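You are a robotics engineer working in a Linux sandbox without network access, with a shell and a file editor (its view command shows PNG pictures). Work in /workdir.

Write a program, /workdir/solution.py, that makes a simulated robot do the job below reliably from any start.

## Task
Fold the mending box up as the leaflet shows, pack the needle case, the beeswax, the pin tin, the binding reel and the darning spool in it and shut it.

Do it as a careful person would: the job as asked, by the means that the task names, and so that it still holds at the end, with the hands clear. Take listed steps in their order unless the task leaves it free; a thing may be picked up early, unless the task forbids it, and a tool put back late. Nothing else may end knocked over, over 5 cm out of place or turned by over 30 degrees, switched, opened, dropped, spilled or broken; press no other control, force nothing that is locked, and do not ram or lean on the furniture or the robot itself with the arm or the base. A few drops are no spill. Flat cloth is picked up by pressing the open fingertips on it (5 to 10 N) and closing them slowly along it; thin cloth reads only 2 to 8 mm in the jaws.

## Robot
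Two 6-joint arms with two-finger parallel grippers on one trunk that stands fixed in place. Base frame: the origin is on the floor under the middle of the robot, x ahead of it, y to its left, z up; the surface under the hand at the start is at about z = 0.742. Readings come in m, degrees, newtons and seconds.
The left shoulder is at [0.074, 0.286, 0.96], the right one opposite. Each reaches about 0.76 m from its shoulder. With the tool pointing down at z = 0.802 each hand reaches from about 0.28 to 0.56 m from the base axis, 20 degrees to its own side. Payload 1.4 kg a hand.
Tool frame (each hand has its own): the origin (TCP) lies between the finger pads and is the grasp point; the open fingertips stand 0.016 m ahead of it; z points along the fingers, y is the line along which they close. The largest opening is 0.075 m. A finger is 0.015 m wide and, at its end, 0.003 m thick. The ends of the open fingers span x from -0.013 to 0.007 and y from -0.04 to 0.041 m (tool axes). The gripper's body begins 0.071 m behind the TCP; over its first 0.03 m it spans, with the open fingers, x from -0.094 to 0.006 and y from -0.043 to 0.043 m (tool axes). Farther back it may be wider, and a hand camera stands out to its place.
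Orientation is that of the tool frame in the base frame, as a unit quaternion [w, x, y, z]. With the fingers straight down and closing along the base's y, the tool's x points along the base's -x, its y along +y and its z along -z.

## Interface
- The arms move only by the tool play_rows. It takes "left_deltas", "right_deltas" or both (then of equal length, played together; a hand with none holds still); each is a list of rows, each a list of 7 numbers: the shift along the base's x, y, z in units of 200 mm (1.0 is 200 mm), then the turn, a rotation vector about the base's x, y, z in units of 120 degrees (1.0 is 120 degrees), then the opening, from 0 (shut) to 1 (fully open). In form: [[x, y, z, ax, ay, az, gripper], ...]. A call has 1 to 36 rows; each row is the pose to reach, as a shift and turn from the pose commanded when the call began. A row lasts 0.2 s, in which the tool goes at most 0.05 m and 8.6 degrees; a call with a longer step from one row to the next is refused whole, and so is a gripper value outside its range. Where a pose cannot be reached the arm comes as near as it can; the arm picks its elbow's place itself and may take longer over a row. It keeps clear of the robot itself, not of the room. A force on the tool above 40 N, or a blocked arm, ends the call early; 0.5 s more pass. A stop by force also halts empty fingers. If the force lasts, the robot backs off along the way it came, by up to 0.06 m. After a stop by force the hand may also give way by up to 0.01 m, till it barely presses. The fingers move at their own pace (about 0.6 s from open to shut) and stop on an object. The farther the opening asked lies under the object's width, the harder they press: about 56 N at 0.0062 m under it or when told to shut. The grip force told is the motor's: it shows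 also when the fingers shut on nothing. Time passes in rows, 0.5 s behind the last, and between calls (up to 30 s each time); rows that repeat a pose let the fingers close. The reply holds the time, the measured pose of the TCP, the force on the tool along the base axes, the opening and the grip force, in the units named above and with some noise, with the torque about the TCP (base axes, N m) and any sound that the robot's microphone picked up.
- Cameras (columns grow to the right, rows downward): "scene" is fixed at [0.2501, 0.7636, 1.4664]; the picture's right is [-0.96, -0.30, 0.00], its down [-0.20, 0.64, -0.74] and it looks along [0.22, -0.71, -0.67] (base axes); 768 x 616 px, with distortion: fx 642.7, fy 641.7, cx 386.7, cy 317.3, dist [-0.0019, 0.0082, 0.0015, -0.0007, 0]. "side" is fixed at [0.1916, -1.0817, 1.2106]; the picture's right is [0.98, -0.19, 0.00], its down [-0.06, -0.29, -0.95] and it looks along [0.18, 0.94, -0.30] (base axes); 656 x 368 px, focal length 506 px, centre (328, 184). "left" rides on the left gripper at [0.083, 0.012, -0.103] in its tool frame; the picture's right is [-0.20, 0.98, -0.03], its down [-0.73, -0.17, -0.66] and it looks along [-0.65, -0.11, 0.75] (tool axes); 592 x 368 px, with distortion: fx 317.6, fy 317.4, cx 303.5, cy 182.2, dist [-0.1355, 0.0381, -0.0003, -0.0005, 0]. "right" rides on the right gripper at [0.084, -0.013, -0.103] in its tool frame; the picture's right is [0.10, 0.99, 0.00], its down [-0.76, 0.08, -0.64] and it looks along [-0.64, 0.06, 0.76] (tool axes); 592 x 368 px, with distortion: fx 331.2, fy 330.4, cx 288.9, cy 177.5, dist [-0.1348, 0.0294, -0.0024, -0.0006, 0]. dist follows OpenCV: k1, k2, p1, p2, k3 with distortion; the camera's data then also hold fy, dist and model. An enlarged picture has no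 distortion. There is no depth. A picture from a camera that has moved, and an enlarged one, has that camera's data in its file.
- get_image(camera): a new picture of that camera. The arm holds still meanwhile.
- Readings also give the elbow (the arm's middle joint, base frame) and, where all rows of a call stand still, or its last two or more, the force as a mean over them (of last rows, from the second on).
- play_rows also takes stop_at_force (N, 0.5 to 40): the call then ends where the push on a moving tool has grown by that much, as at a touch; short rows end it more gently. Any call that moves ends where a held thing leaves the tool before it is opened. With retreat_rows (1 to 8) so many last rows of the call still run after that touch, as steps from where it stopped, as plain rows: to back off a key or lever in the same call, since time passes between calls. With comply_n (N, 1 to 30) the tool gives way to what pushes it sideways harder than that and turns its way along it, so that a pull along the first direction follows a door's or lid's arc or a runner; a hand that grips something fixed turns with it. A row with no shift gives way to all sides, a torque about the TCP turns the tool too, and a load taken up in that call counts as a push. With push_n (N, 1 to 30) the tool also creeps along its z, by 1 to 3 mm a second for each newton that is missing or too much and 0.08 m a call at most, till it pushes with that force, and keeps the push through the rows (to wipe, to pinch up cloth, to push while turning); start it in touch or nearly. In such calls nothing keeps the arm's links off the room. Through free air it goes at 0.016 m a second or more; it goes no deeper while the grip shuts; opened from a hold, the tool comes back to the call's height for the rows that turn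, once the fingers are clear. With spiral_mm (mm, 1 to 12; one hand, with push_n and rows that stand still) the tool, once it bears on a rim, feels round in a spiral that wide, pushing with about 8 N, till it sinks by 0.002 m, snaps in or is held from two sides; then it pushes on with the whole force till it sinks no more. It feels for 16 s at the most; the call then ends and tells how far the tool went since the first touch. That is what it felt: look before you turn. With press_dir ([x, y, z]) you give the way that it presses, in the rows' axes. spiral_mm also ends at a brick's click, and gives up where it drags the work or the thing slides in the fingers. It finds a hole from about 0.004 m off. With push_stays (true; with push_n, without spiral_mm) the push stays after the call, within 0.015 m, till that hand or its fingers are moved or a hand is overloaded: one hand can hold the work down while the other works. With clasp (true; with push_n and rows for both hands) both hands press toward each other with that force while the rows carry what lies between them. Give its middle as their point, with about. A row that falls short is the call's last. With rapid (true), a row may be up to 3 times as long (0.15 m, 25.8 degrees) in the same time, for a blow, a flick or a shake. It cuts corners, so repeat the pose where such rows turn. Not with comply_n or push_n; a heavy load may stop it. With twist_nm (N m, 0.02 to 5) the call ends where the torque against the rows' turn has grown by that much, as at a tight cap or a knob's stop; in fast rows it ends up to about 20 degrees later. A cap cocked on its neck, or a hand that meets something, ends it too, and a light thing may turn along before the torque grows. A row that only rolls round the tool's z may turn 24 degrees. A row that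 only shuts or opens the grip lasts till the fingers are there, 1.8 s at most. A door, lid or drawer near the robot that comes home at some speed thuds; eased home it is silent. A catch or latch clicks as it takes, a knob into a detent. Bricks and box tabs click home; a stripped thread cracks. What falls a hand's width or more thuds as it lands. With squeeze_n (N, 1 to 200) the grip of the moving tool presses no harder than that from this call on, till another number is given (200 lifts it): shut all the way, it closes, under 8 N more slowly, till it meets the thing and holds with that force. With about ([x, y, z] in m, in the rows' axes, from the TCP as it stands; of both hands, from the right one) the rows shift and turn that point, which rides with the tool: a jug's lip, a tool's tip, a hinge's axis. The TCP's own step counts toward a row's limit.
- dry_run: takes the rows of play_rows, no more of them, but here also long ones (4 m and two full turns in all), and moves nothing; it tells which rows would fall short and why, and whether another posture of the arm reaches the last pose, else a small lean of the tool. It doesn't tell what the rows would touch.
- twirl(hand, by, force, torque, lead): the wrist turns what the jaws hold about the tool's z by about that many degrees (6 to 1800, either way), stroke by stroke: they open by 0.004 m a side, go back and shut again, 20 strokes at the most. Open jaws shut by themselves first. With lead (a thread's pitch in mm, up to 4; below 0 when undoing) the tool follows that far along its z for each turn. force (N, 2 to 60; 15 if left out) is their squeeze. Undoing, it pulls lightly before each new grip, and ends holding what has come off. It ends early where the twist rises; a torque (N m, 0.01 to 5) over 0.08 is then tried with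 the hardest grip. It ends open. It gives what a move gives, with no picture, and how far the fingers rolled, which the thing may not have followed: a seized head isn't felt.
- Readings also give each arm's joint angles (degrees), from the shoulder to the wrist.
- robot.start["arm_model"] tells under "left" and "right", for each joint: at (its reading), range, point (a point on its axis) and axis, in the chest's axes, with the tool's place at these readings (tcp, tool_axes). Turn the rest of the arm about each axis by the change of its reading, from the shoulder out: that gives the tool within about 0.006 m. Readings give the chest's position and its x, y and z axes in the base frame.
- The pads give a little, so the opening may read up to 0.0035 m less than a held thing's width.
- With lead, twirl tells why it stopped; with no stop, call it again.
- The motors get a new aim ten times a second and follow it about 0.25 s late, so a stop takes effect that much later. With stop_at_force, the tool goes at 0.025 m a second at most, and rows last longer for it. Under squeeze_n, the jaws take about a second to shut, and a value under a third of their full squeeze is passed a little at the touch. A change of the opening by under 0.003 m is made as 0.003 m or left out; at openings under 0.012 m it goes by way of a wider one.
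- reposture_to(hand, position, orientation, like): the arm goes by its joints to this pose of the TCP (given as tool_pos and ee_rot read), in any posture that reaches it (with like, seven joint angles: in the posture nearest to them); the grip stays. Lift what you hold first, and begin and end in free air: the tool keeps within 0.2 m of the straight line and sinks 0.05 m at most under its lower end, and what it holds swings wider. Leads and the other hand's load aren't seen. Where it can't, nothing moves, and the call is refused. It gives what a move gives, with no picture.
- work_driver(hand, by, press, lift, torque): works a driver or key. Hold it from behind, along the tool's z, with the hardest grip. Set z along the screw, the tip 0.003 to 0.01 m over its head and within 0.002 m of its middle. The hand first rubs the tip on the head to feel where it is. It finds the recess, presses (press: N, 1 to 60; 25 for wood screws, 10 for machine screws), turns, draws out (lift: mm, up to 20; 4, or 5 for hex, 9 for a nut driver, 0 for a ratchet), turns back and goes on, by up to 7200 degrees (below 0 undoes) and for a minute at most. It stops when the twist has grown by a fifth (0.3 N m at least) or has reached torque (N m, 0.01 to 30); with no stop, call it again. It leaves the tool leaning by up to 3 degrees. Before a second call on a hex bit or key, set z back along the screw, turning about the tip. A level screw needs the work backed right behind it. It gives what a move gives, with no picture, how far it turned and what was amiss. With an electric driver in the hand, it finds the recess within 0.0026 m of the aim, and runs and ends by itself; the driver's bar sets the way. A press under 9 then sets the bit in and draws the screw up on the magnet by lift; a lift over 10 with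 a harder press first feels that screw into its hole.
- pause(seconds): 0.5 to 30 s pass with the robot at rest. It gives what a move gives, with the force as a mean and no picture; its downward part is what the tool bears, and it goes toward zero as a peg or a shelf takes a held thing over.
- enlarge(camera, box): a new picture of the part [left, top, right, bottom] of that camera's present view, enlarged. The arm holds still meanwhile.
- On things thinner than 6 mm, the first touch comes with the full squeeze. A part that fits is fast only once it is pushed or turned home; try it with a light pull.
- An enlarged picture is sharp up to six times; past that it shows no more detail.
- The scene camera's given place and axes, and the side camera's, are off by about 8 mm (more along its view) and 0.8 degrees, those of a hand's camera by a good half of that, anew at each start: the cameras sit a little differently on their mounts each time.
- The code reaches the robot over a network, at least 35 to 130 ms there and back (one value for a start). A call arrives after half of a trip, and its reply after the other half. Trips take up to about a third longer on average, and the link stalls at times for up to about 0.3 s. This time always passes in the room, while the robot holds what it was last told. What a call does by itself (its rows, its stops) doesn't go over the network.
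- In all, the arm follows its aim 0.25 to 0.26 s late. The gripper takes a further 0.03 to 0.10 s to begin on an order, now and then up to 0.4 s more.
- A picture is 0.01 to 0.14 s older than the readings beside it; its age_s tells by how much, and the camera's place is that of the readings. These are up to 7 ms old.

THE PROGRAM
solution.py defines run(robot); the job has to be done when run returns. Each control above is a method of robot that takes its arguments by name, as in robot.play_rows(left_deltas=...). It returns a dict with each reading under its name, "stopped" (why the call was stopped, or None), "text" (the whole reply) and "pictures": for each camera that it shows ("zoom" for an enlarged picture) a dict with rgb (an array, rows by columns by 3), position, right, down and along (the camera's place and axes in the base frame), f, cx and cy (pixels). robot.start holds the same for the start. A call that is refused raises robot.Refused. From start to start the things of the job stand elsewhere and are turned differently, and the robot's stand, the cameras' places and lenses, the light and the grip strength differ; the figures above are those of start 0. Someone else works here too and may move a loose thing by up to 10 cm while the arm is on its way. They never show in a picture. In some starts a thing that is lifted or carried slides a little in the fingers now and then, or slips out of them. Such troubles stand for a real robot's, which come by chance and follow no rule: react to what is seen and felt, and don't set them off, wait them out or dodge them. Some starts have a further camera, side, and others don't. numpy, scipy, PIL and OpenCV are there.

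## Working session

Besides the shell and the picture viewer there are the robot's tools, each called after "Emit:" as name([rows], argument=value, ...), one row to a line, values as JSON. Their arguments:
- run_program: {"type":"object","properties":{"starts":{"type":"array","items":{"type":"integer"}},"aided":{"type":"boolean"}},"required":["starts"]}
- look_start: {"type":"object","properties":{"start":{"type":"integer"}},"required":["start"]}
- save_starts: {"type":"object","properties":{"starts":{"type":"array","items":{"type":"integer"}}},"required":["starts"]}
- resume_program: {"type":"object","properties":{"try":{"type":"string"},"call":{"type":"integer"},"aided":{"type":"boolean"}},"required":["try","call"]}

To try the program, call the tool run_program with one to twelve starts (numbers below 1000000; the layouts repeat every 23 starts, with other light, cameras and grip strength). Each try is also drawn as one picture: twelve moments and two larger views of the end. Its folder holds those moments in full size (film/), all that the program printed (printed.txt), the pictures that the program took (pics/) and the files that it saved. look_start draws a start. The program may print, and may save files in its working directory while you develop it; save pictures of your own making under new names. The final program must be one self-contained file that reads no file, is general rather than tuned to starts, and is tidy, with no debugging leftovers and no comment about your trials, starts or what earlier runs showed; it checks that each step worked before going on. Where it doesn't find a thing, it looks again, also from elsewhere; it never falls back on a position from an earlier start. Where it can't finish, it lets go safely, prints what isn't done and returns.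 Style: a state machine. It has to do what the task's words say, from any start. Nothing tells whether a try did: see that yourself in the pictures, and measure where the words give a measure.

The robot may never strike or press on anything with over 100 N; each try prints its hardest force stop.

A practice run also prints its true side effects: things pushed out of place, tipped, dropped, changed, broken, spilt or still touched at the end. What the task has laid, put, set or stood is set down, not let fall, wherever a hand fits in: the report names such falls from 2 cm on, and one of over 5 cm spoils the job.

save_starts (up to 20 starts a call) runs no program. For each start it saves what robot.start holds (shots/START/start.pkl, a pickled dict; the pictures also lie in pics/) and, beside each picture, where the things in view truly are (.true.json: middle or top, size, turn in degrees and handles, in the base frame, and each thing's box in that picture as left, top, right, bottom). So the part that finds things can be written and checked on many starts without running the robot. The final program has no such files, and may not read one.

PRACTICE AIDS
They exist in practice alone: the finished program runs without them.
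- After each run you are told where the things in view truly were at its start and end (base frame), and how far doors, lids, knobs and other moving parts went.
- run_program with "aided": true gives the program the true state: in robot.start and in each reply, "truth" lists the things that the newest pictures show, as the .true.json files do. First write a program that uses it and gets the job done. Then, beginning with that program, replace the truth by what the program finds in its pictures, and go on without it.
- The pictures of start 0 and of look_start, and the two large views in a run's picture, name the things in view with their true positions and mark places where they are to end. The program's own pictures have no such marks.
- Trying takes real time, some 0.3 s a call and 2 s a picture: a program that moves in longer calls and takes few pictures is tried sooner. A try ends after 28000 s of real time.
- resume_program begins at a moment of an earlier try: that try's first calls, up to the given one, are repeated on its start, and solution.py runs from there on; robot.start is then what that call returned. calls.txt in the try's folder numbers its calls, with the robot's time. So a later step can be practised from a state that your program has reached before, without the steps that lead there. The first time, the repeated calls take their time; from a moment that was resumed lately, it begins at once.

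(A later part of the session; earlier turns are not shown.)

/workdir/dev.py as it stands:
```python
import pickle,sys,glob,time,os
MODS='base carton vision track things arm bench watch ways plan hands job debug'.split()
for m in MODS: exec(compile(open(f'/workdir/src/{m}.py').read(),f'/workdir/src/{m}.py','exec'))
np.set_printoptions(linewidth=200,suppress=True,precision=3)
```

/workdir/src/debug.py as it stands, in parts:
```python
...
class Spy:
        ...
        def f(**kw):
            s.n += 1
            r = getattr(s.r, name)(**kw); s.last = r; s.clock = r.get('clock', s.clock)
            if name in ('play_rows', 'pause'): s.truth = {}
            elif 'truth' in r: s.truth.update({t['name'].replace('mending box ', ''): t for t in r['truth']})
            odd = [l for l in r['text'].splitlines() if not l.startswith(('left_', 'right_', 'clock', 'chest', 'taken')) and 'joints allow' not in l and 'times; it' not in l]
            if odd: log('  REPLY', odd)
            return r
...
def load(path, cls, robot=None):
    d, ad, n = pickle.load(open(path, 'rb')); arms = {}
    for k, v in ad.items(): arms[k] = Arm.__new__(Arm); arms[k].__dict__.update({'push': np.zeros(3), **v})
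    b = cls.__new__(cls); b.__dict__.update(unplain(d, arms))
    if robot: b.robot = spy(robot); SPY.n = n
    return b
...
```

```bash
cd /workdir; cut -c1-230 runs/044_start95/log.txt | head -190
```

```text
[3 5s] blank scene 467 1.0
[5 5s] register scene 467 1.0
[7 5s] register side 467 1.0
[41 55s] cal left 11 [1.31 1.23 0.61 0.48 0.46 0.58 1.75 0.93 0.6  0.55 0.5 ] [ 0.68  0.89 -0.33  1.17  0.56  0.83  0.09 -0.91] [3.33 4.56 5.  ] [ 0.22 -0.1  -0.08] [-1.19 -4.47 -9.04]
[68 97s] cal right 11 [0.63 0.66 1.48 0.81 1.25 0.96 0.56 0.7  1.4  1.09 0.45] [-0.72  1.69 -0.11  1.04 -1.63 -2.77  0.4  -1.28] [1.07 0.58 5.74] [ 0.15 -0.06 -0.1 ] [-0.93  1.18 -3.24]
[81 117s] items 5
[81 117s] SAVED raise_side
[84 143s] == ear_lift left ear=rearL flip=-1 follow=0.35 0.86
[88 146s]   glance 874 1.00 ERR 0.5mm 0.0 
[96 154s]     . lift err [ 0.66  2.76 -2.18] F 3.5 w 30.2 rearL=61/68
[103 168s]   survey (0.519 0.169 2) rearL=27 919 0.99 ERR 0.4mm 0.0 
[103 168s] == side_fold left ear=rearL twist=36 skew=25 flip=-1 angle=85 backward=0 0.8
[107 172s]   glance 879 0.98 ERR 0.2mm 0.0 
[115 180s]     . grip err [ 8.61 -4.52 12.05] F 0.0 w 2.7 sideL=23/-0
[117 184s]     . bend err [ 3.32 -7.97  8.57] F 0.0 w 2.9 rearL=40/27 sideL=74/85
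[123 191s]   survey (0.536 0.181 12) sideL=35 rearL=28 894 0.96 ERR 0.8mm 0.0 
[123 191s] place [ 0.54  0.16 37.5 ] 0.65 3.41 0.05
[123 191s] == carrying left panel=sideL along=-40 twist=0 skew=0 flip=1 1.0
[127 198s]   glance 1018 0.95 ERR 0.9mm 0.0 
[132 205s]     . grip err [ 0.91 -0.57  0.32] F 0.0 w 2.1 
[138 216s]   survey (0.541 0.162 38)  904 0.99 ERR 0.6mm 0.2 
[138 216s] == side_fold left ear=rearL twist=0 skew=40 flip=1 angle=152 backward=12 0.85
[142 223s]   glance 1133 0.98 ERR 0.7mm 0.2 
[150 231s]     . grip err [ 0.34  0.2  -0.49] F 0.0 w 2.1 
[152 236s]     . bend err [12.34 -9.21 14.1 ] F 0.0 w 2.5 earL=-8/-0 rearL=-9/-12 sideL=142/152
[159 256s]   survey (0.542 0.164 38) sideL=84 rearL=4 845 0.95 ERR 0.5mm 0.7 
[159 256s] place [ 0.46  0.16 52.5 ] 0.63 4.83 0.06
[159 256s] == carrying left panel=sideL along=0 twist=0 skew=0 flip=1 1.0
[163 263s]   glance 1016 0.93 ERR 0.9mm 0.7 
[169 270s]     . grip err [0.79 0.54 0.46] F 0.0 w 2.1 
[175 279s]   survey (0.461 0.163 52)  778 0.95 ERR 0.5mm 0.7 
[178 289s] == ear_lift left ear=rearR flip=-1 follow=0.35 0.86
[182 292s]   glance 469 0.95 ERR 0.7mm 0.7 
[187 298s]     . lift err [ 1.47  3.58 -3.51] F 3.5 w 29.8 rearR=61/68
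[194 312s]   survey (0.462 0.162 52) rearR=27 759 0.93 ERR 0.7mm 0.1 
[194 312s] == side_fold left ear=rearR twist=24 skew=40 flip=-1 angle=85 backward=0 0.75
[198 316s]   glance 747 0.92 ERR 0.6mm 0.1 
[203 327s]     . grip err [-2.55 -2.61  8.67] F 0.0 w 2.7 sideR=15/0
[205 330s]     . bend err [ 1.29 -8.73  7.4 ] F 0.0 w 2.7 rearR=37/27 sideR=78/85
[211 338s]   survey (0.443 0.159 43) sideR=37 rearR=28 709 0.89 ERR 0.4mm 0.5 
[211 338s] == side_fold left ear=rearR twist=12 skew=25 flip=-1 angle=152 backward=12 0.89
[215 343s]   glance 573 0.87 ERR 0.5mm 0.5 
[223 351s]     . grip err [-3.13 -1.92  4.13] F 0.0 w 2.1 sideR=46/37
[225 356s]     . bend err [  2.67 -12.27  14.68] F 0.0 w 3.6 rearR=-11/-12 sideR=142/152
[232 375s]   survey (0.450 0.155 46) sideR=86 rearR=1 754 0.89 ERR 0.6mm 0.1 
[232 375s] SAVED fold_the
[235 388s] == ear_fold left tilt=40 bearing=180 roll=90 follow=0 ear=rearR angle=153 0.54
[239 392s]   glance 635 0.90 ERR 0.4mm 0.1 
[243 397s]     . bend err [-9.22  2.83 -2.49] F 1.5 w 0.0 rearR=14/1
[245 398s]     . bend err [ 1.68  1.04 -0.58] F 0.0 w 0.0 rearR=28/32
[247 399s]     . bend err [ 2.06  0.06 -0.07] F 0.5 w 0.0 rearR=60/62
[249 400s]     . bend err [ 0.31 -1.03  0.87] F 0.7 w 0.0 rearR=95/92
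[251 402s]     . bend err [-0.14  0.15  0.82] F 0.5 w 0.0 rearR=122/123 sideR=81/85
[253 403s]     . bend err [1.23 0.15 0.49] F 0.5 w 0.0 rearR=151/153 sideR=79/85
[262 427s]   survey (0.450 0.156 46) rearR=90 757 0.88 ERR 0.4mm 0.1 
[265 438s] == ear_fold right tilt=20 bearing=300 roll=90 follow=0 ear=earL angle=153 0.44
[269 442s]   glance 746 0.90 ERR 0.3mm 0.1 
[275 447s]     . bend err [ 8.72 -3.14  5.53] F 1.5 w 0.0 earL=11/-2
[278 449s]     . bend err [ 1.52 -1.64  0.93] F 0.9 w 0.0 earL=25/29 sideL=87/81
[280 451s]     . bend err [-1.4  -1.89 -0.28] F 0.8 w 0.0 earL=53/60 sideL=86/81
[282 452s]     . bend err [-0.3   2.01  0.55] F 1.3 w 0.0 earL=94/91
[284 453s]     . bend err [-2.23 -1.7  -2.47] F 0.8 w 0.0 earL=122/122
[286 454s]     . bend err [-2.92 -4.58 -1.89] F 0.9 w 0.0 earL=154/153
[295 477s]   survey (0.450 0.156 46) earL=91 751 0.88 ERR 0.4mm 0.1 
[295 477s] place [ 0.46  0.16 67.5 ] 0.44 3.41 0.08
[295 477s] == carrying left panel=sideL along=0 twist=0 skew=0 flip=1 1.0
[299 498s]   glance 955 0.91 ERR 0.4mm 0.1 
[305 506s]     . grip err [ 0.39  0.7  -1.2 ] F 0.0 w 2.1 
[311 514s]   survey (0.460 0.158 67)  779 0.91 ERR 1.8mm 0.6 
[314 524s] == ear_fold right tilt=20 bearing=240 roll=270 follow=0 ear=rearL angle=153 0.55
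[318 530s]   glance 817 0.91 ERR 1.3mm 0.6 
[323 535s]     . bend err [10.2  -0.74  6.25] F 1.5 w 0.0 rearL=22/5
[325 536s]     . bend err [-2.32  0.28  0.38] F 0.0 w 0.0 rearL=29/34
[327 538s]     . bend err [-3.27  0.11 -1.47] F 0.5 w 0.0 rearL=59/64
[329 539s]     . bend err [-0.34 -0.85  0.85] F 0.8 w 0.0 rearL=93/94
[331 540s]     . bend err [-0.76  0.25 -0.51] F 0.6 w 0.0 rearL=122/123
[333 542s]     . bend err [-0.05  2.04 -0.78] F 0.6 w 0.0 rearL=151/153
[342 567s]   survey (0.460 0.158 67) rearL=90 786 0.89 ERR 1.7mm 0.6 
[342 567s] place [  0.42   0.16 -30.  ] 0.07 13.83 0.04
[342 567s] == carrying left panel=sideL along=0 twist=0 skew=0 flip=1 1.0
[346 598s]   glance 1003 0.91 ERR 1.2mm 0.6 
[354 607s]     . grip err [-0.07 -0.92  0.74] F 0.0 w 2.1 
[360 619s]   survey (0.419 0.160 -30)  935 0.92 ERR 0.9mm 0.8 
[363 628s] == ear_fold right tilt=40 bearing=45 roll=315 follow=0 ear=earR angle=153 0.28
[367 633s]   glance 1046 0.92 ERR 0.8mm 0.8 
[372 638s]     . bend err [-5.97 -4.3  -2.76] F 1.5 w 0.0 earR=1/-6
[375 640s]     . bend err [-1.52 -1.13 -2.35] F 1.6 w 0.0 earR=19/26 sideR=87/79
[377 642s]     . bend err [1.68 2.27 0.13] F 1.5 w 0.0 earR=55/58 sideR=88/79
[379 643s]     . bend err [5.33 3.83 3.18] F 1.3 w 0.0 earR=96/89 sideR=88/79
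[381 644s]     . bend err [ 5.28 -1.97  1.82] F 0.4 w 0.0 earR=129/121 sideR=88/79
[383 646s]     . bend err [ 4.17 -6.76  2.13] F 0.2 w 0.0 earR=152/153
[392 668s]   survey (0.419 0.161 -30) earR=89 918 0.92 ERR 0.7mm 0.6 
[392 668s] SAVED raise_front
[392 668s] == rocking left crease=front side=sideL skew=20 flip=1 angle=65 0.78
[396 676s]   glance 941 0.92 ERR 0.8mm 0.6 
[401 682s]     . grip err [-0.26  0.05 -0.98] F 0.0 w 2.1 
[403 685s]     . bend err [ 1.39 -1.4   2.7 ] F 0.0 w 2.1 front=59/65
[409 696s]   survey (0.420 0.160 -30) front=26 912 0.91 ERR 0.4mm 0.5 
[409 696s] SAVED square_side
[409 696s] == carrying left panel=sideL along=-40 twist=14.581325310094641 skew=0 flip=1 0.9
[413 703s]   glance 978 0.93 ERR 0.2mm 0.5 
[417 709s]     . grip err [ 3.75 -0.41  0.59] F 0.0 w 2.1 sideL=92/80
[424 724s]   survey (0.425 0.156 -30) sideL=86 908 0.91 ERR 0.6mm 0.4 
[424 724s] == carrying left panel=sideR along=-40 twist=17.65322917425229 skew=0 flip=1 0.88
[428 730s]   glance 1104 0.91 ERR 1.5mm 0.4 
[436 739s]     . grip err [-4.37  0.79 -1.22] F 0.0 w 2.3 sideR=92/77
[443 752s]   survey (0.422 0.156 -29) sideR=86 886 0.89 ERR 0.5mm 0.2 
[443 752s] SAVED lock_front
[446 762s] == rolling right x=0 skew=0 flip=1 tilt=30 0.67
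[450 768s]   glance 779 0.92 ERR 1.3mm 0.2 
[457 775s]     . raise err [ 0.84 -5.58  1.05] F 3.2 w 12.6 inner=1/6 top=1/9
[459 776s]     . raise err [ 2.18 13.25 10.87] F 3.8 w 26.0 front=62/47
[462 778s]     . raise err [ 1.27 -1.18  1.95] F 2.4 w 44.5 front=72/68
[464 780s]     . raise err [0.73 0.04 1.99] F 2.6 w 44.5 front=91/90 inner=7/6 top=9/9
[466 781s]     . roll err [0.3  0.27 1.45] F 5.0 w 44.5 earL=97/89 earR=100/89 front=91/91 inner=12/13 top=19/15
[468 782s]     . roll err [-0.14  0.27  0.87] F 5.1 w 44.5 earL=99/89 earR=102/89 front=91/91 inner=12/13 top=34/30
[470 783s]     . roll err [-2.7  -0.84  0.76] F 5.2 w 44.7 earL=99/89 earR=102/89 front=91/91 inner=12/13 top=48/45
[472 784s]     . roll err [-0.53 -2.99 -2.99] F 5.5 w 44.7 earL=100/89 earR=102/89 front=91/91 inner=12/13 top=68/60
[474 785s]     . roll err [-0.79 -4.32  2.28] F 5.0 w 44.7 earL=100/89 earR=101/89 front=91/91 inner=17/13 top=69/75
[478 788s]     . roll err [ -0.96 -14.27 -10.43] F 7.8 w 44.9 front=88/91 inner=40/13 sideL=90/85 top=97/90
[480 789s]     . roll err [-0.59 -8.17 -6.31] F 5.4 w 42.2 front=88/90 inner=37/25 sideL=90/85 top=97/92
[482 790s]     . roll err [0.46 1.3  0.92] F 2.8 w 36.3 front=88/90 inner=31/38 sideL=90/85 top=96/92
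[487 794s]     . roll err [0.33 2.1  2.34] F 4.4 w 31.5 front=88/90 inner=38/50 sideL=90/85 top=97/92
[491 796s]     . roll err [0.42 2.86 2.95] F 5.5 w 27.9 front=88/90 inner=46/62 sideL=90/85 top=98/92
[494 799s]     . roll err [-0.    2.35  2.21] F 5.8 w 21.2 front=88/90 inner=60/74 sideL=90/85 top=97/92
[496 801s]     . press err [1.48 3.46 2.2 ] F 0.0 w 18.1 front=90/90 inner=77/90 top=84/90
[496 801s] STUCK lock the front wall the fingers missed the card
[496 801s] SAVED clear_hands
[504 818s]   survey (0.422 0.157 -29) front=46 inner=13 888 0.86 inner ERR 0.7mm 0.1 
[506 825s]   survey (0.422 0.157 -29) front=50 inner=5 991 0.85 inner ERR 0.4mm 0.1 inner-33 top+31
[509 836s]   survey (0.422 0.157 -29) front=51 inner=6 1216 0.83 inner ERR 0.6mm 0.1 inner-32 top+28
[512 845s]   survey (0.422 0.157 -29) front=51 inner=7 1428 0.83 inner ERR 0.7mm 0.1 inner-31 top+26
[514 850s]   survey (0.422 0.157 -29) front=51 inner=10 1615 0.82 inner ERR 0.7mm 0.1 inner-28 top+23
[514 850s] == carrying left panel=sideR along=-40 twist=8.970267656006655 skew=0 flip=1 0.94
[518 856s]   glance 1065 0.86 ERR 0.3mm 0.1 inner-27 top+24
[526 865s]     . grip err [-2.24 -0.45 -0.05] F 0.0 w 2.3 inner=38/11 sideR=92/86 top=57/81
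[533 878s]   survey (0.420 0.157 -29) sideR=87 892 0.87 ERR 0.9mm 0.6 
[533 878s] == carrying left panel=sideL along=-40 twist=10.140693125690461 skew=0 flip=-1 0.93
[537 883s]   glance 947 0.88 ERR 1.0mm 0.6 inner-24 top+25
[545 892s]     . grip err [ 2.84  0.59 -0.28] F 0.0 w 2.3 inner=38/14 sideL=92/85 top=57/82
[552 904s]   survey (0.425 0.154 -29) sideL=85 916 0.88 ERR 0.9mm 0.6 
[555 915s] == rolling right x=0 skew=0 flip=1 tilt=30 0.72
[559 921s]   glance 758 0.88 ERR 2.8mm 0.5 inner-23 top+25 front-5
[566 927s]     . raise err [-1.64 -4.9   0.14] F 1.9 w 6.9 front=60/46 inner=39/20 top=69/88
[571 931s]     . raise err [ 2.3  -8.2   5.21] F 6.3 w 20.2 earL=95/89 front=60/61 inner=37/20 top=74/88
[576 934s]     . raise err [  1.79 -19.41   8.47] F 13.0 w 32.1 earL=84/89 earR=84/89 front=44/75 inner=34/20 top=83/88
[577 935s]   REPLY ['stops so far: 1, the hardest at 118 N', 'stopped in row 2 (right hand): the force on the tool passed its limit at 118 N (the readings are from after the stop); the commanded pose is now the measured one']
[577 935s] STUCK lock the front wall the move was cut short: stopped in row 2 (right hand): the force on the tool passed its limit at 118 N (the readings are from after the stop); the commanded pose is now the measured one
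[578 936s]   REPLY ['stops so far: 1, the hardest at 118 N']
[579 938s]   REPLY ['stops so far: 1, the hardest at 118 N']
[580 944s]   REPLY ['stops so far: 1, the hardest at 118 N']
[581 947s]   REPLY ['stops so far: 1, the hardest at 118 N']
[582 949s]   REPLY ['stops so far: 1, the hardest at 118 N']
[583 953s]   REPLY ['stops so far: 1, the hardest at 118 N']
[585 953s]   survey (0.425 0.154 -29) front=14 inner=8 880 0.88 inner ERR 0.7mm 0.6 
[586 958s]   REPLY ['stops so far: 1, the hardest at 118 N']
[587 958s]   survey (0.425 0.154 -29) front=16 inner=11 1185 0.88 inner ERR 0.9mm 0.6 inner-27 top+25
[588 964s]   REPLY ['stops so far: 1, the hardest at 118 N']
[589 968s]   REPLY ['stops so far: 1, the hardest at 118 N']
[590 968s]   survey (0.425 0.155 -29) front=16 inner=9 1274 0.87 inner ERR 1.0mm 0.6 inner-29 top+26
[591 975s]   REPLY ['stops so far: 1, the hardest at 118 N']
[592 979s]   REPLY ['stops so far: 1, the hardest at 118 N']
[593 979s]   survey (0.425 0.154 -29) front=16 inner=13 1332 0.86 inner ERR 0.7mm 0.6 inner-25 top+23
[594 983s]   REPLY ['stops so far: 1, the hardest at 118 N']
[595 983s]   survey (0.425 0.155 -29) front=16 inner=20 1475 0.87 inner ERR 0.8mm 0.6 inner-18 top+16
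[595 983s] == carrying left panel=sideR along=-40 twist=8.783142621361861 skew=0 flip=1 0.94
[596 990s]   REPLY ['stops so far: 1, the hardest at 118 N']
[599 990s]   glance 1087 0.89 ERR 0.8mm 0.6 inner-18 top+16
[600 992s]   REPLY ['stops so far: 1, the hardest at 118 N']
[601 993s]   REPLY ['stops so far: 1, the hardest at 118 N']
[602 994s]   REPLY ['stops so far: 1, the hardest at 118 N']
[603 994s]   REPLY ['stops so far: 1, the hardest at 118 N']
[604 995s]   REPLY ['stops so far: 1, the hardest at 118 N']
[605 997s]   REPLY ['stops so far: 1, the hardest at 118 N']
[606 999s]   REPLY ['stops so far: 1, the hardest at 118 N']
[607 999s]     . grip err [36.46 -1.65 43.2 ] F 0.0 w 0.0 inner=38/20 top=57/73
[607 999s] STUCK square the side walls the fingers missed the card
[608 1003s]   REPLY ['stops so far: 1, the hardest at 118 N']
[610 1003s]   survey (0.425 0.154 -29) sideR=86 890 0.89 ERR 0.6mm 0.6 
[610 1003s] == carrying left panel=sideR along=-40 twist=8.975061114001136 skew=0 flip=1 0.94
[611 1009s]   REPLY ['stops so far: 1, the hardest at 118 N']
[614 1009s]   glance 1045 0.88 ERR 1.0mm 0.6 inner-17 top+15
[615 1011s]   REPLY ['stops so far: 1, the hardest at 118 N']
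[616 1012s]   REPLY ['stops so far: 1, the hardest at 118 N']
[617 1013s]   REPLY ['stops so far: 1, the hardest at 118 N']
[618 1013s]   REPLY ['stops so far: 1, the hardest at 118 N']
[619 1014s]   REPLY ['stops so far: 1, the hardest at 118 N']
[620 1016s]   REPLY ['stops so far: 1, the hardest at 118 N']
[621 1018s]   REPLY ['stops so far: 1, the hardest at 118 N']
[622 1018s]     . grip err [37.98 -4.41 44.99] F 0.0 w 0.0 inner=38/21 top=57/72
```

```bash
cd /workdir; grep -v "stops so far: 1, the hardest at 118 N'\]$" runs/044_start99/log.txt | cut -c1-200 | awk '/STUCK find|cal |items|SAVED lock/{p=1} p' | grep -v "\. bend\|glance" | sed -n '1,12p'; echo ...; cut -c1-200 runs/044_start99/log.txt | awk '/SAVED lock/{p=1} p' | head -50; ls runs/044_start99 runs/044_start99/film
```

```text
[32 48s] cal left 11 [0.61 0.4  0.36 0.45 0.65 0.61 0.89 0.79 0.56 0.66 0.71] [ 0.19  0.45  0.06 -0.17 -0.05  4.05  0.15 -0.91] [-5.68  9.79  6.33] [ 0.23 -0.08 -0.14] [-0.52 -4.12 -4.41]
[54 83s] STUCK find the box no free way for the right arm
[57 124s] blank scene 373 0.92
[59 124s] register scene 380 0.91
[61 124s] register side 397 0.96
[86 168s] cal left 11 [0.9  1.12 0.56 0.66 0.59 0.4  0.7  0.92 0.53 0.91 0.47] [ 0.32  0.41  0.23 -0.44  0.01  4.18  0.09 -0.84] [-7.55 12.07  5.46] [ 0.22 -0.04 -0.1 ] [-1.1  -3.97 -4.35]
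[86 168s] STUCK find the box the right camera gets no good view of the box
[90 179s] blank scene 371 0.92
[92 179s] register scene 380 0.91
[94 179s] register side 397 0.98
[119 219s] cal left 11 [0.47 0.44 0.88 0.52 0.54 0.52 0.46 0.49 0.97 0.58 0.46] [ 0.33  0.87 -0.   -0.25  0.1   4.11 -0.08 -1.22] [-9.22 14.26  2.89] [ 0.4  -0.13 -0.18] [ 0.05 -3.08 -4.59]
[144 282s] cal right 11 [0.35 1.18 0.65 0.99 0.59 0.58 0.83 0.79 0.42 0.29 0.71] [-0.25  1.23 -0.28 -2.34 -0.13  1.8  -0.02 -1.14] [-21.12   8.18   8.21] [ 0.15 -0.44 -0.31] [-0.38  3.64 -3.35]
...
[600 1069s] SAVED lock_front
[600 1069s] place [ 0.38  0.28 30.  ] 0.37 9.71 0.02
[600 1069s] == carrying left panel=sideR along=-40 twist=0 skew=0 flip=-1 1.0
[604 1092s]   glance 761 0.83 ERR 0.4mm 0.4 
[612 1101s]     . grip err [-0.24 -0.28  2.08] F 0.0 w 2.1 
[618 1111s]   survey (0.381 0.280 30)  775 0.91 ERR 0.6mm 0.3 
[621 1120s] == rolling right x=0 skew=-40 flip=-1 tilt=20 0.53
[625 1125s]   glance 707 0.89 ERR 0.7mm 0.3 
[630 1130s]     . raise err [1.44 1.51 5.26] F 2.0 w 12.9 front=31/25 inner=1/8
[633 1132s]     . raise err [2.1  0.46 4.56] F 2.1 w 26.2 front=48/47 inner=4/8 top=5/5
[635 1133s]     . raise err [ 2.3  -2.5   2.33] F 1.4 w 44.4 front=65/68 top=8/5
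[637 1135s]     . raise err [2.04 2.28 3.37] F 1.9 w 44.4 front=90/90 top=7/5
[639 1136s]     . roll err [1.11 2.91 3.64] F 5.0 w 44.4 front=91/91 inner=12/13 top=16/15
[641 1137s]     . roll err [0.91 1.9  4.61] F 4.8 w 44.4 earR=93/89 front=91/91 inner=12/13 top=29/30
[643 1138s]     . roll err [0.01 2.86 0.51] F 5.2 w 44.4 earR=94/89 front=91/91 inner=12/13 top=50/45
[645 1139s]     . roll err [-0.1  -1.47  0.02] F 5.0 w 44.6 earR=95/89 front=91/91 inner=12/13 top=65/60
[647 1140s]     . roll err [ 0.63 -1.78 -0.26] F 5.1 w 44.6 earL=95/90 earR=96/89 front=91/91 inner=12/13 top=82/75
[649 1141s]     . roll err [ 0.51 -4.25  0.36] F 5.0 w 44.6 earL=94/90 earR=94/89 front=91/91 inner=12/13 top=96/90
[652 1142s]     . roll err [ 1.56 -5.51  2.67] F 6.3 w 40.9 earR=93/89 front=90/90 inner=20/25 top=98/92
[654 1144s]     . roll err [2.24 1.8  1.89] F 5.7 w 37.0 front=91/90 inner=27/38 top=98/92
[657 1145s]     . roll err [0.58 5.83 1.93] F 6.1 w 33.4 front=91/90 inner=36/50 top=98/92
[659 1147s]     . roll err [0.98 4.85 1.84] F 5.5 w 26.5 front=91/90 inner=49/62 top=98/92
[662 1149s]     . roll err [1.37 4.01 2.85] F 5.5 w 22.1 front=90/90 inner=57/74 top=98/92
[664 1150s]     . press err [2.24 4.32 4.23] F 0.0 w 15.4 front=88/90 inner=86/90 top=80/90
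[664 1150s] STUCK lock the front wall the fingers missed the card
[672 1166s]   survey (0.379 0.280 30) front=49 inner=12 689 0.89 inner ERR 0.4mm 0.4 
[674 1171s]   survey (0.380 0.280 30) front=49 inner=13 799 0.89 inner ERR 0.8mm 0.4 inner-29 top+26 earL-11
[676 1177s]   survey (0.379 0.281 30) front=49 inner=21 1043 0.89 inner ERR 1.3mm 0.4 inner-21 earL-12 top+19
[678 1183s]   survey (0.379 0.280 30) front=50 inner=27 1248 0.89 inner ERR 0.8mm 0.4 inner-15 top+15
[680 1188s]   survey (0.380 0.281 30) front=50 inner=29 1494 0.90 inner ERR 1.1mm 0.4 inner-13 top+13
[680 1188s] == carrying left panel=sideL along=0 twist=7.805564371940534 skew=0 flip=1 0.95
[684 1195s]   glance 863 0.93 ERR 0.4mm 0.4 inner-12 top+13
[689 1201s]     . grip err [ 5.06 -0.13  0.34] F 0.0 w 2.3 inner=42/29 sideL=92/87 top=57/70
[696 1214s]   survey (0.385 0.280 30) sideL=87 710 0.91 ERR 0.4mm 0.2 
[696 1214s] place [ 0.38  0.28 30.  ] -0.8 0.0 0.08
[696 1214s] STUCK fold in the ears there is no place for the box where the hands can work on it
[698 1214s]   survey (0.385 0.281 30) sideL=87 710 0.92 ERR 0.0mm 0.2 
[698 1214s] place [ 0.38  0.28 30.  ] -0.8 0.0 0.08
[698 1214s] STUCK fold in the ears there is no place for the box where the hands can work on it
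[700 1214s]   survey (0.385 0.281 30) sideL=87 726 0.92 ERR 0.2mm 0.2 
[700 1214s] place [ 0.38  0.28 30.  ] -0.8 0.0 0.08
[700 1214s] STUCK fold in the ears there is no place for the box where the hands can work on it
[702 1214s]   survey (0.385 0.281 30) sideL=87 716 0.93 ERR 0.1mm 0.2 
[702 1214s] place [ 0.38  0.28 30.  ] -0.8 0.0 0.08
[702 1214s] STUCK fold in the ears there is no place for the box where the hands can work on it
[704 1214s]   survey (0.385 0.281 30) sideL=87 712 0.92 ERR 0.2mm 0.2 
[704 1214s] place [ 0.38  0.28 30.  ] -0.8 0.0 0.08
[704 1214s] STUCK fold in the ears there is no place for the box where the hands can work on it
[706 1214s]   survey (0.385 0.281 30) sideL=87 707 0.92 ERR 0.1mm 0.2 
[706 1214s] place [ 0.38  0.28 30.  ] -0.8 0.0 0.08
runs/044_start99:
calls.txt
ck_fold_the.pkl
ck_lock_front.pkl
ck_raise_front.pkl
ck_raise_side.pkl
ck_square_side.pkl
film
film.png
ground.pkl
ground.png
log.txt
look_0164.pkl
look_0179.pkl
look_0183.pkl
look_0197.pkl
look_0201.pkl
look_0215.pkl
look_0217.pkl
look_0225.pkl
look_0240.pkl
look_0242.pkl
look_0246.pkl
look_0258.pkl
look_0260.pkl
look_0264.pkl
look_0282.pkl
look_0284.pkl
look_0288.pkl
look_0300.pkl
look_0302.pkl
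look_0306.pkl
look_0321.pkl
look_0323.pkl
look_0325.pkl
look_0327.pkl
look_0331.pkl
look_0345.pkl
look_0352.pkl
look_0378.pkl
look_0382.pkl
look_0395.pkl
look_0397.pkl
look_0405.pkl
look_0430.pkl
look_0432.pkl
look_0436.pkl
look_0447.pkl
look_0454.pkl
look_0482.pkl
look_0486.pkl
look_0499.pkl
look_0501.pkl
look_0508.pkl
look_0534.pkl
look_0536.pkl
look_0540.pkl
look_0556.pkl
look_0558.pkl
look_0562.pkl
look_0577.pkl
look_0579.pkl
look_0583.pkl
look_0598.pkl
look_0600.pkl
look_0604.pkl
look_0618.pkl
look_0625.pkl
look_0672.pkl
look_0674.pkl
look_0676.pkl
look_0678.pkl
look_0680.pkl
look_0684.pkl
look_0696.pkl
look_0698.pkl
look_0700.pkl
look_0702.pkl
look_0704.pkl
look_0706.pkl
look_0708.pkl
look_0710.pkl
look_0712.pkl
look_0714.pkl
look_0716.pkl
pics
printed.txt
solution.py

runs/044_start99/film:
00_0s.png
01_179s.png
02_536s.png
03_711s.png
04_856s.png
05_943s.png
06_1024s.png
07_1135s.png
08_1139s.png
09_1142s.png
10_1149s.png
11_1247s.png
```

```bash
cd /workdir; ls runs/044_start95/pics | sed -n '1,400p' | awk -F_ '$1>=455 && $1<=500' | tr '\n' ' '; echo; ls runs/044_start99/pics | awk -F_ '$1>=625 && $1<=670' | tr '\n' ' '; grep -n "def rolling" -A32 old/v1/ways.py; grep -n "roll" runs/036*/log.txt | cut -c1-260 | head -40
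```

```text
460_zoom.json 460_zoom.png 461_zoom.json 461_zoom.png 463_zoom.json 463_zoom.png 464_zoom.json 464_zoom.png 465_left.json 465_left.png 473_scene.json 473_scene.png 479_zoom.json 479_zoom.png 480_zoom.json 480_zoom.png 485_zoom.json 485_zoom.png 486_zoom.json 486_zoom.png 487_right.json 487_right.png 494_scene.json 494_scene.png 496_scene.json 496_scene.png 499_scene.json 499_scene.png 
627_scene.json 627_scene.png 633_zoom.json 633_zoom.png 634_zoom.json 634_zoom.png 636_left.json 636_left.png 638_zoom.json 638_zoom.png 639_zoom.json 639_zoom.png 640_left.json 640_left.png 648_scene.json 648_scene.png 653_zoom.json 653_zoom.png 654_zoom.json 654_zoom.png 659_zoom.json 659_zoom.png 660_zoom.json 660_zoom.png 661_right.json 661_right.png 666_scene.json 666_scene.png 669_scene.json 669_scene.png 170:def rolling(box, x, skew, flip, tilt):
171-    """One finger pushes the inner wall up and over; the other comes down outside, and the two press the double wall shut."""
172-    def at(phase, front, top, inner, force):
173-        state, curl = box.bent(front=front, top=top, inner=inner), top + inner
174-        R = box.T[:3, :3] @ rot(vec(np.interp(curl, (90, 155), (tilt, 0)) * DEG, 0, 0)) @ rot(vec(0, skew * DEG, 0)) @ aimed(-UP, (flip, 0, 0))
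175-        finger, gap = np.sign(R[:, 1] @ box.along(0, 1)), np.interp(front, (30, 70), (0.012, 0.046))
176-        if curl > 90:
177-            gap = min(gap, apply(inv(box.T), state.at(x, -156, -1.5, 'inner'))[1] + 0.0785 + 0.005 * (curl < 170))
178-        push = state.along(0, 0, force, 'inner')
179-        push[:2] *= np.interp(curl, (90, 140), (1, 0))
180-        return Station(phase, bearing_on(R, gap, [finger], state, 'inner', (x, -168.4), 0.0125), gap, state, ['front', 'top', 'inner'], push)
181-
182-    now, top, inner = box['front'], box['top'], box['inner']
183-    first = at('near', now, top, inner, 0)
184-    way = [first._replace(phase='over', T=shifted(first.T, box.along(0, -0.03, 0.03))), first._replace(T=shifted(first.T, box.along(0, -0.012)))]
185-    way += [at('raise', front, top + 6, inner + 5, 2) for front in np.linspace(now, 90, 4)]
186-    way += [at('roll', 91, curl, 13, 5) for curl in (15, 30, 45, 60, 75, 90)]
187-    way += [at('roll', 90, 92, curl, 6) for curl in (25, 38, 50, 62, 74)]
188-    last = at('press', 90, 90, 90, 0)
189-    return way + [last._replace(gap=0.0), last._replace(phase='open', gap=0.03),
190-                  last._replace(phase='leave', gap=0.03, T=backed(last.T, 0.065))], abs(skew) / 120 + abs(x) / 200 + abs(tilt - 30) / 100
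191-
192-
193-def seating(box, x, skew, flip):
194-    """Shut fingertips press on the double wall from above, which sends its tabs home."""
195-    R = box.T[:3, :3] @ rot(vec(0, skew * DEG, 0)) @ aimed(-UP, (0, flip, 0))
196-    T, touch = tip_at(R, box.at(x, -72, 46)), ['front', 'top', 'inner', 'earL', 'earR']
197-    over = Station('over', shifted(T, 0.04 * UP), 0.0, box)
198-    return [over, Station('near', shifted(T, 0.008 * UP), 0.0, box, touch), Station('press', T, 0.0, box, touch, -18 * UP),
199-            Station('ease', T, 0.0, box, touch), over._replace(phase='leave')], abs(skew) / 100 + abs(x) / 200
200-
201-
202-def edge_fold(box, panel, along, skew, flip, twist, sink, angle):
1:[397 0s] == rolling right {'x': 0, 'skew': -40, 'flip': -1, 'tilt': 30} 0.45 [25.   35.    4.62]
8:[418 669s]   roll 119 err [1.64 4.81 7.2 ] push [-0.    4.37 -2.42] w 44.5 earL=90.2 front=90.6 inner=12.3 top=14.8 0
9:[420 670s]   roll 134 err [0.1  3.16 5.49] push [-0.    3.48 -3.36] w 44.5 earL=90.2 front=90.7 inner=13 top=26.9 0
10:[422 671s]   roll 149 err [-0.32  3.93  5.4 ] push [-0.    2.67 -4.45] w 44.5 earL=91 earR=92 front=90.7 inner=13 top=41.4 0
11:[424 672s]   roll 164 err [-0.69  2.67  2.03] push [-0.    1.6  -5.56] w 44.8 earL=92.5 earR=93.8 front=90.7 inner=13 top=57.6 0
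12:[426 674s]   roll 179 err [-2.15 -0.04 -2.04] push [-0.    0.11 -6.07] w 44.8 earL=93.6 earR=95.5 front=90.6 inner=12.4 top=79.1 0
13:[428 675s]   roll 194 err [-1.32 -3.53 -2.69] push [ 0.   -1.02 -5.51] w 44.8 earL=90.9 earR=92.2 front=88.7 inner=12.1 sideR=90.2 top=96.7 0
14:[430 676s]   roll 207 err [-0.29 -1.63  3.43] push [ 0.   -1.11 -4.71] w 41.0 earL=90.1 earR=91.6 front=88.8 inner=12.5 sideR=90.2 top=97.5 0
15:[433 678s]   roll 220 err [-0.8 -1.7  2.5] push [ 0.   -1.17 -6.96] w 37.2 front=89.2 inner=29.2 sideR=90.2 top=98.1 0
16:[435 680s]   roll 232 err [-3.32  4.12 -5.24] push [ 0.    0.   -7.56] w 33.4 front=89.3 inner=44 sideR=90.2 top=97.7 0
17:[437 681s]   roll 244 err [-3.18  4.66 -7.46] push [ 0.    0.   -6.35] w 29.3 front=89.2 inner=55 sideR=90.2 top=97.5 0
18:[439 683s]   roll 256 err [-2.41  5.72 -5.89] push [ 0.    0.   -4.63] w 23.6 front=88.8 inner=60.3 sideR=90.2 top=97 0
31:[464 716s] SAVED roll
```

```bash
cd /workdir; sed -n 19,31p runs/036*/log.txt | cut -c1-260; grep -h "roll 2[45]\|press" runs/03[2-5]*/log.txt | cut -c1-240; sed -n 505,520p runs/044_start95/calls.txt | cut -c1-260; cat src/dry.py dry.py 2>/dev/null | head -60
```

```text
[441 684s]   press err [-0.36 -0.02 -3.28] push [0. 0. 0.] w 8.4 front=89.9 inner=109.8 top=70.4 0
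[443 685s]   sq err [-2.19  0.84 -4.19] push [0. 0. 0.] w 9.1 front=89.9 inner=109.7 top=70.4 0
[446 689s]   down err [-5.49  0.8  -7.32] push [  0.   0. -10.] w 9.1 front=89.9 inner=109.2 top=70.9 0
[449 692s]   down err [-6.22 -0.11 -8.42] push [  0.   0. -16.] w 9.1 front=89.7 inner=105.1 top=75.3 0
[450 693s]   REPLY ['heard: click, click']
[452 695s]   down err [-10.79  -1.85 -18.23] push [  0.   0. -22.] w 9.1 front=89.5 inner=99.2 sideR=88.6 top=81.3 0
[454 698s]   rest err [-4.17  0.74 -9.13] push [0. 0. 0.] w 9.1 front=89.5 inner=99.2 sideR=88.6 top=81.3 0
[456 702s]   loose err [-1.89 -0.64 -3.34] push [0. 0. 0.] w 13.7 front=89.4 inner=98 sideR=88.6 top=80.9 0
[460 706s] done | TRUE [0.418, 0.198, 0.742] 2.0 0 earL=89.5 front=89.4 inner=98 rearL=90.4 rearR=92.4 sideL=88.6 sideR=88.6 top=80.9
[460 706s]   fit (np.int64(216), np.float64(0.9230769230769231)) [ 0.42 -1.1   0.  ]
[464 716s] unpinned | TRUE [0.418, 0.198, 0.742] 2.0 0 earR=89.5 front=89.4 inner=98 rearL=90.4 rearR=92.4 sideL=88.6 sideR=88.6 top=80.9
[464 716s]   fit (np.int64(231), np.float64(0.9166666666666666)) [-0.11 -0.93  0.  ]
[464 716s] SAVED roll
[440 683s]   roll 244 err [-4.09  5.01 -3.9 ] push [ 0.    0.   -7.15] w 27.7 front=88.6 inner=51.4 sideR=90.1 top=97.7 0
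[442 685s]   roll 256 err [-2.48  4.59 -2.15] push [ 0.    0.   -6.25] w 21.7 front=88.5 inner=61.5 sideR=90.1 top=96.5 0
[444 686s]   press err [-1.3   0.56 -0.13] push [0. 0. 0.] w 8.7 front=89.9 inner=110.4 top=69.7 0
[456 708s]   press err [-2.92 -0.37 -2.22] push [  0.   0. -18.] w 0.0 inner=69.7 sideL=90.3 sideR=90.2 0
[437 681s]   roll 244 err [-3.34  4.66 -7.36] push [ 0.    0.   -6.63] w 26.2 earL=90 front=90.5 inner=55 sideR=90.4 top=98.1 0
[439 683s]   roll 256 err [-3.07  6.51 -4.89] push [ 0.    0.   -4.93] w 23.6 front=89.5 inner=59.2 sideR=90.4 top=97.1 0
[441 684s]   press err [-0.54 -0.32 -2.67] push [0. 0. 0.] w 8.4 front=89.9 inner=108.9 top=71.3 0
[460 711s] , 'grip', 'press') else 0.06)
505 824.9 s play_rows
506 825.0 s get_image
507 832.6 s play_rows
508 836.4 s play_rows
509 836.4 s get_image
510 842.4 s play_rows
511 845.4 s play_rows
512 845.4 s get_image
513 850.5 s play_rows
514 850.6 s get_image
515 856.2 s play_rows
516 856.2 s enlarge
517 856.3 s enlarge
518 856.4 s get_image
519 858.1 s play_rows
520 858.9 s play_rows
from dev import *
import dev,tempfile
exec(open('/workdir/mock.py').read(),dev.__dict__)
class Dry(Job):
    def prepare(s):
        import json
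        sh=Shot(s.robot.start['pictures']['scene'],balls=s.all_balls()); tr=json.load(open('/workdir/shots/%d/pics/000_scene.true.json'%s.n)); 
        T={}
        for f in glob.glob('/workdir/shots/%d/pics/*.true.json'%s.n):
            j=json.load(open(f)); T.update({t['name']:t for t in (j if isinstance(j,list) else next(v for v in j.values() if isinstance(v,list)))})
        s.box=Carton(true_pose(T['mending box'])); s.table=s.box.T[2,3]-THICK/2
        sh.slack=np.repeat((.8*DEG,.02),3); sh.T=sh.swing_onto(s.box,3); sh.T=fit(s.box,[sh]).poses[0]; sh.white=sh.card_colour(s.box)
        s.ground=Ground(s.box,[sh]); s.items={k:Item(k,pose(true_pose(T[k])[:3,:3],(*T[k]['centre'][:2],s.table+BOARD))) for k in KINDS}
        s.ground.mark_board(s.items.values()); s.mind(); s.park(*s.arms); s.ready=True
    def glance(s,*a): pass
    def perform(s,plan): s.last=plan; super().perform(plan)
    def survey(s,*w):
        s.park(*s.arms); p=getattr(s,'last',None); s.last=None
        if not p: return
        f=p.step.script
        if f is ear_fold: s.box=s.box.bent(**{w[0]:89})
        if f is side_fold: s.box=s.box.bent(**{w[0]:43 if p.option['angle']<100 else 86})
        if f is rocking: s.box=s.box.bent(**{w[0]:27 if w[0]=='front' else 37})
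        if f is edge_fold: s.box=s.box.bent(**{w[0]:50 if p.option['angle']<120 else 88})
        if f is carrying and w: s.box=s.box.bent(**{w[0]:87})
        elif f is carrying: s.box=s.box.bent(**{p.option['panel']:s.box[p.option['panel']]-p.option['twist']})
        if f is rolling: s.heard='click'; s.box=s.box.bent(top=81,inner=98)
    def seek_items(s,n): s.park(*s.arms); return []
    def spot_items(s,n,sh): return []
    def views_of(s,*a): return []
dev.save=lambda *a:None; dev.check_box=lambda *a:None
dev.find_carton=lambda b,*a:Fit(b,[],[dict(good=np.zeros(1),index=np.zeros(1))],{})
for n in map(int,sys.argv[1:]):
    os.makedirs('/tmp/dry/%d'%n,exist_ok=True); os.chdir('/tmp/dry/%d'%n); os.system('rm -f log.txt')
    m=dev.Mock(pickle.load(open('/workdir/shots/%d/start.pkl'%n,'rb'))); m.Refused=KeyboardInterrupt
    b=Dry(spy(m)); b.n=n; m.adopt(b); t=time.time(); b.run()
    L=open('log.txt').read(); print('#',n,'cpu %.0f sim %.0f'%(time.time()-t,m.state['clock']),'moves',L.count('] place'),'min merit',sorted(float(l.split()[-1]) for l in L.splitlines() if '==' in l)[:3],flush=True)
```

```bash
cd /workdir; ls runs/044_start95/pics | grep png | awk -F_ '$1>=494 && $1<=545' | tr '\n' ' '; python3 - <<'E'
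import cv2,glob,numpy as np,json
fs=[f for f in sorted(glob.glob('runs/044_start95/pics/*_scene.png')) if 494<=int(f.split('/')[-1].split('_')[0])<=540]
print(len(fs))
j=json.load(open(fs[0][:-3]+'json')); print(j)
E
```

```text
494_scene.png 496_scene.png 499_scene.png 501_scene.png 503_scene.png 505_scene.png 507_scene.png 509_scene.png 511_scene.png 515_scene.png 517_scene.png 519_scene.png 524_scene.png 528_scene.png 531_scene.png 533_scene.png 540_zoom.png 541_zoom.png 543_left.png 16
{'position': [0.2151, 0.9361, 1.7904], 'right': [-0.9372, -0.3489, 0.0], 'down': [-0.262, 0.7039, -0.6602], 'along': [0.2303, -0.6187, -0.7511], 'f': 862.9, 'cx': 371.8, 'cy': 292.2, 'fy': 863.0, 'dist': [0.0235, -0.0049, -0.0013, -0.0009, 0], 'model': 'radial', 'age_s': 0.096}
```

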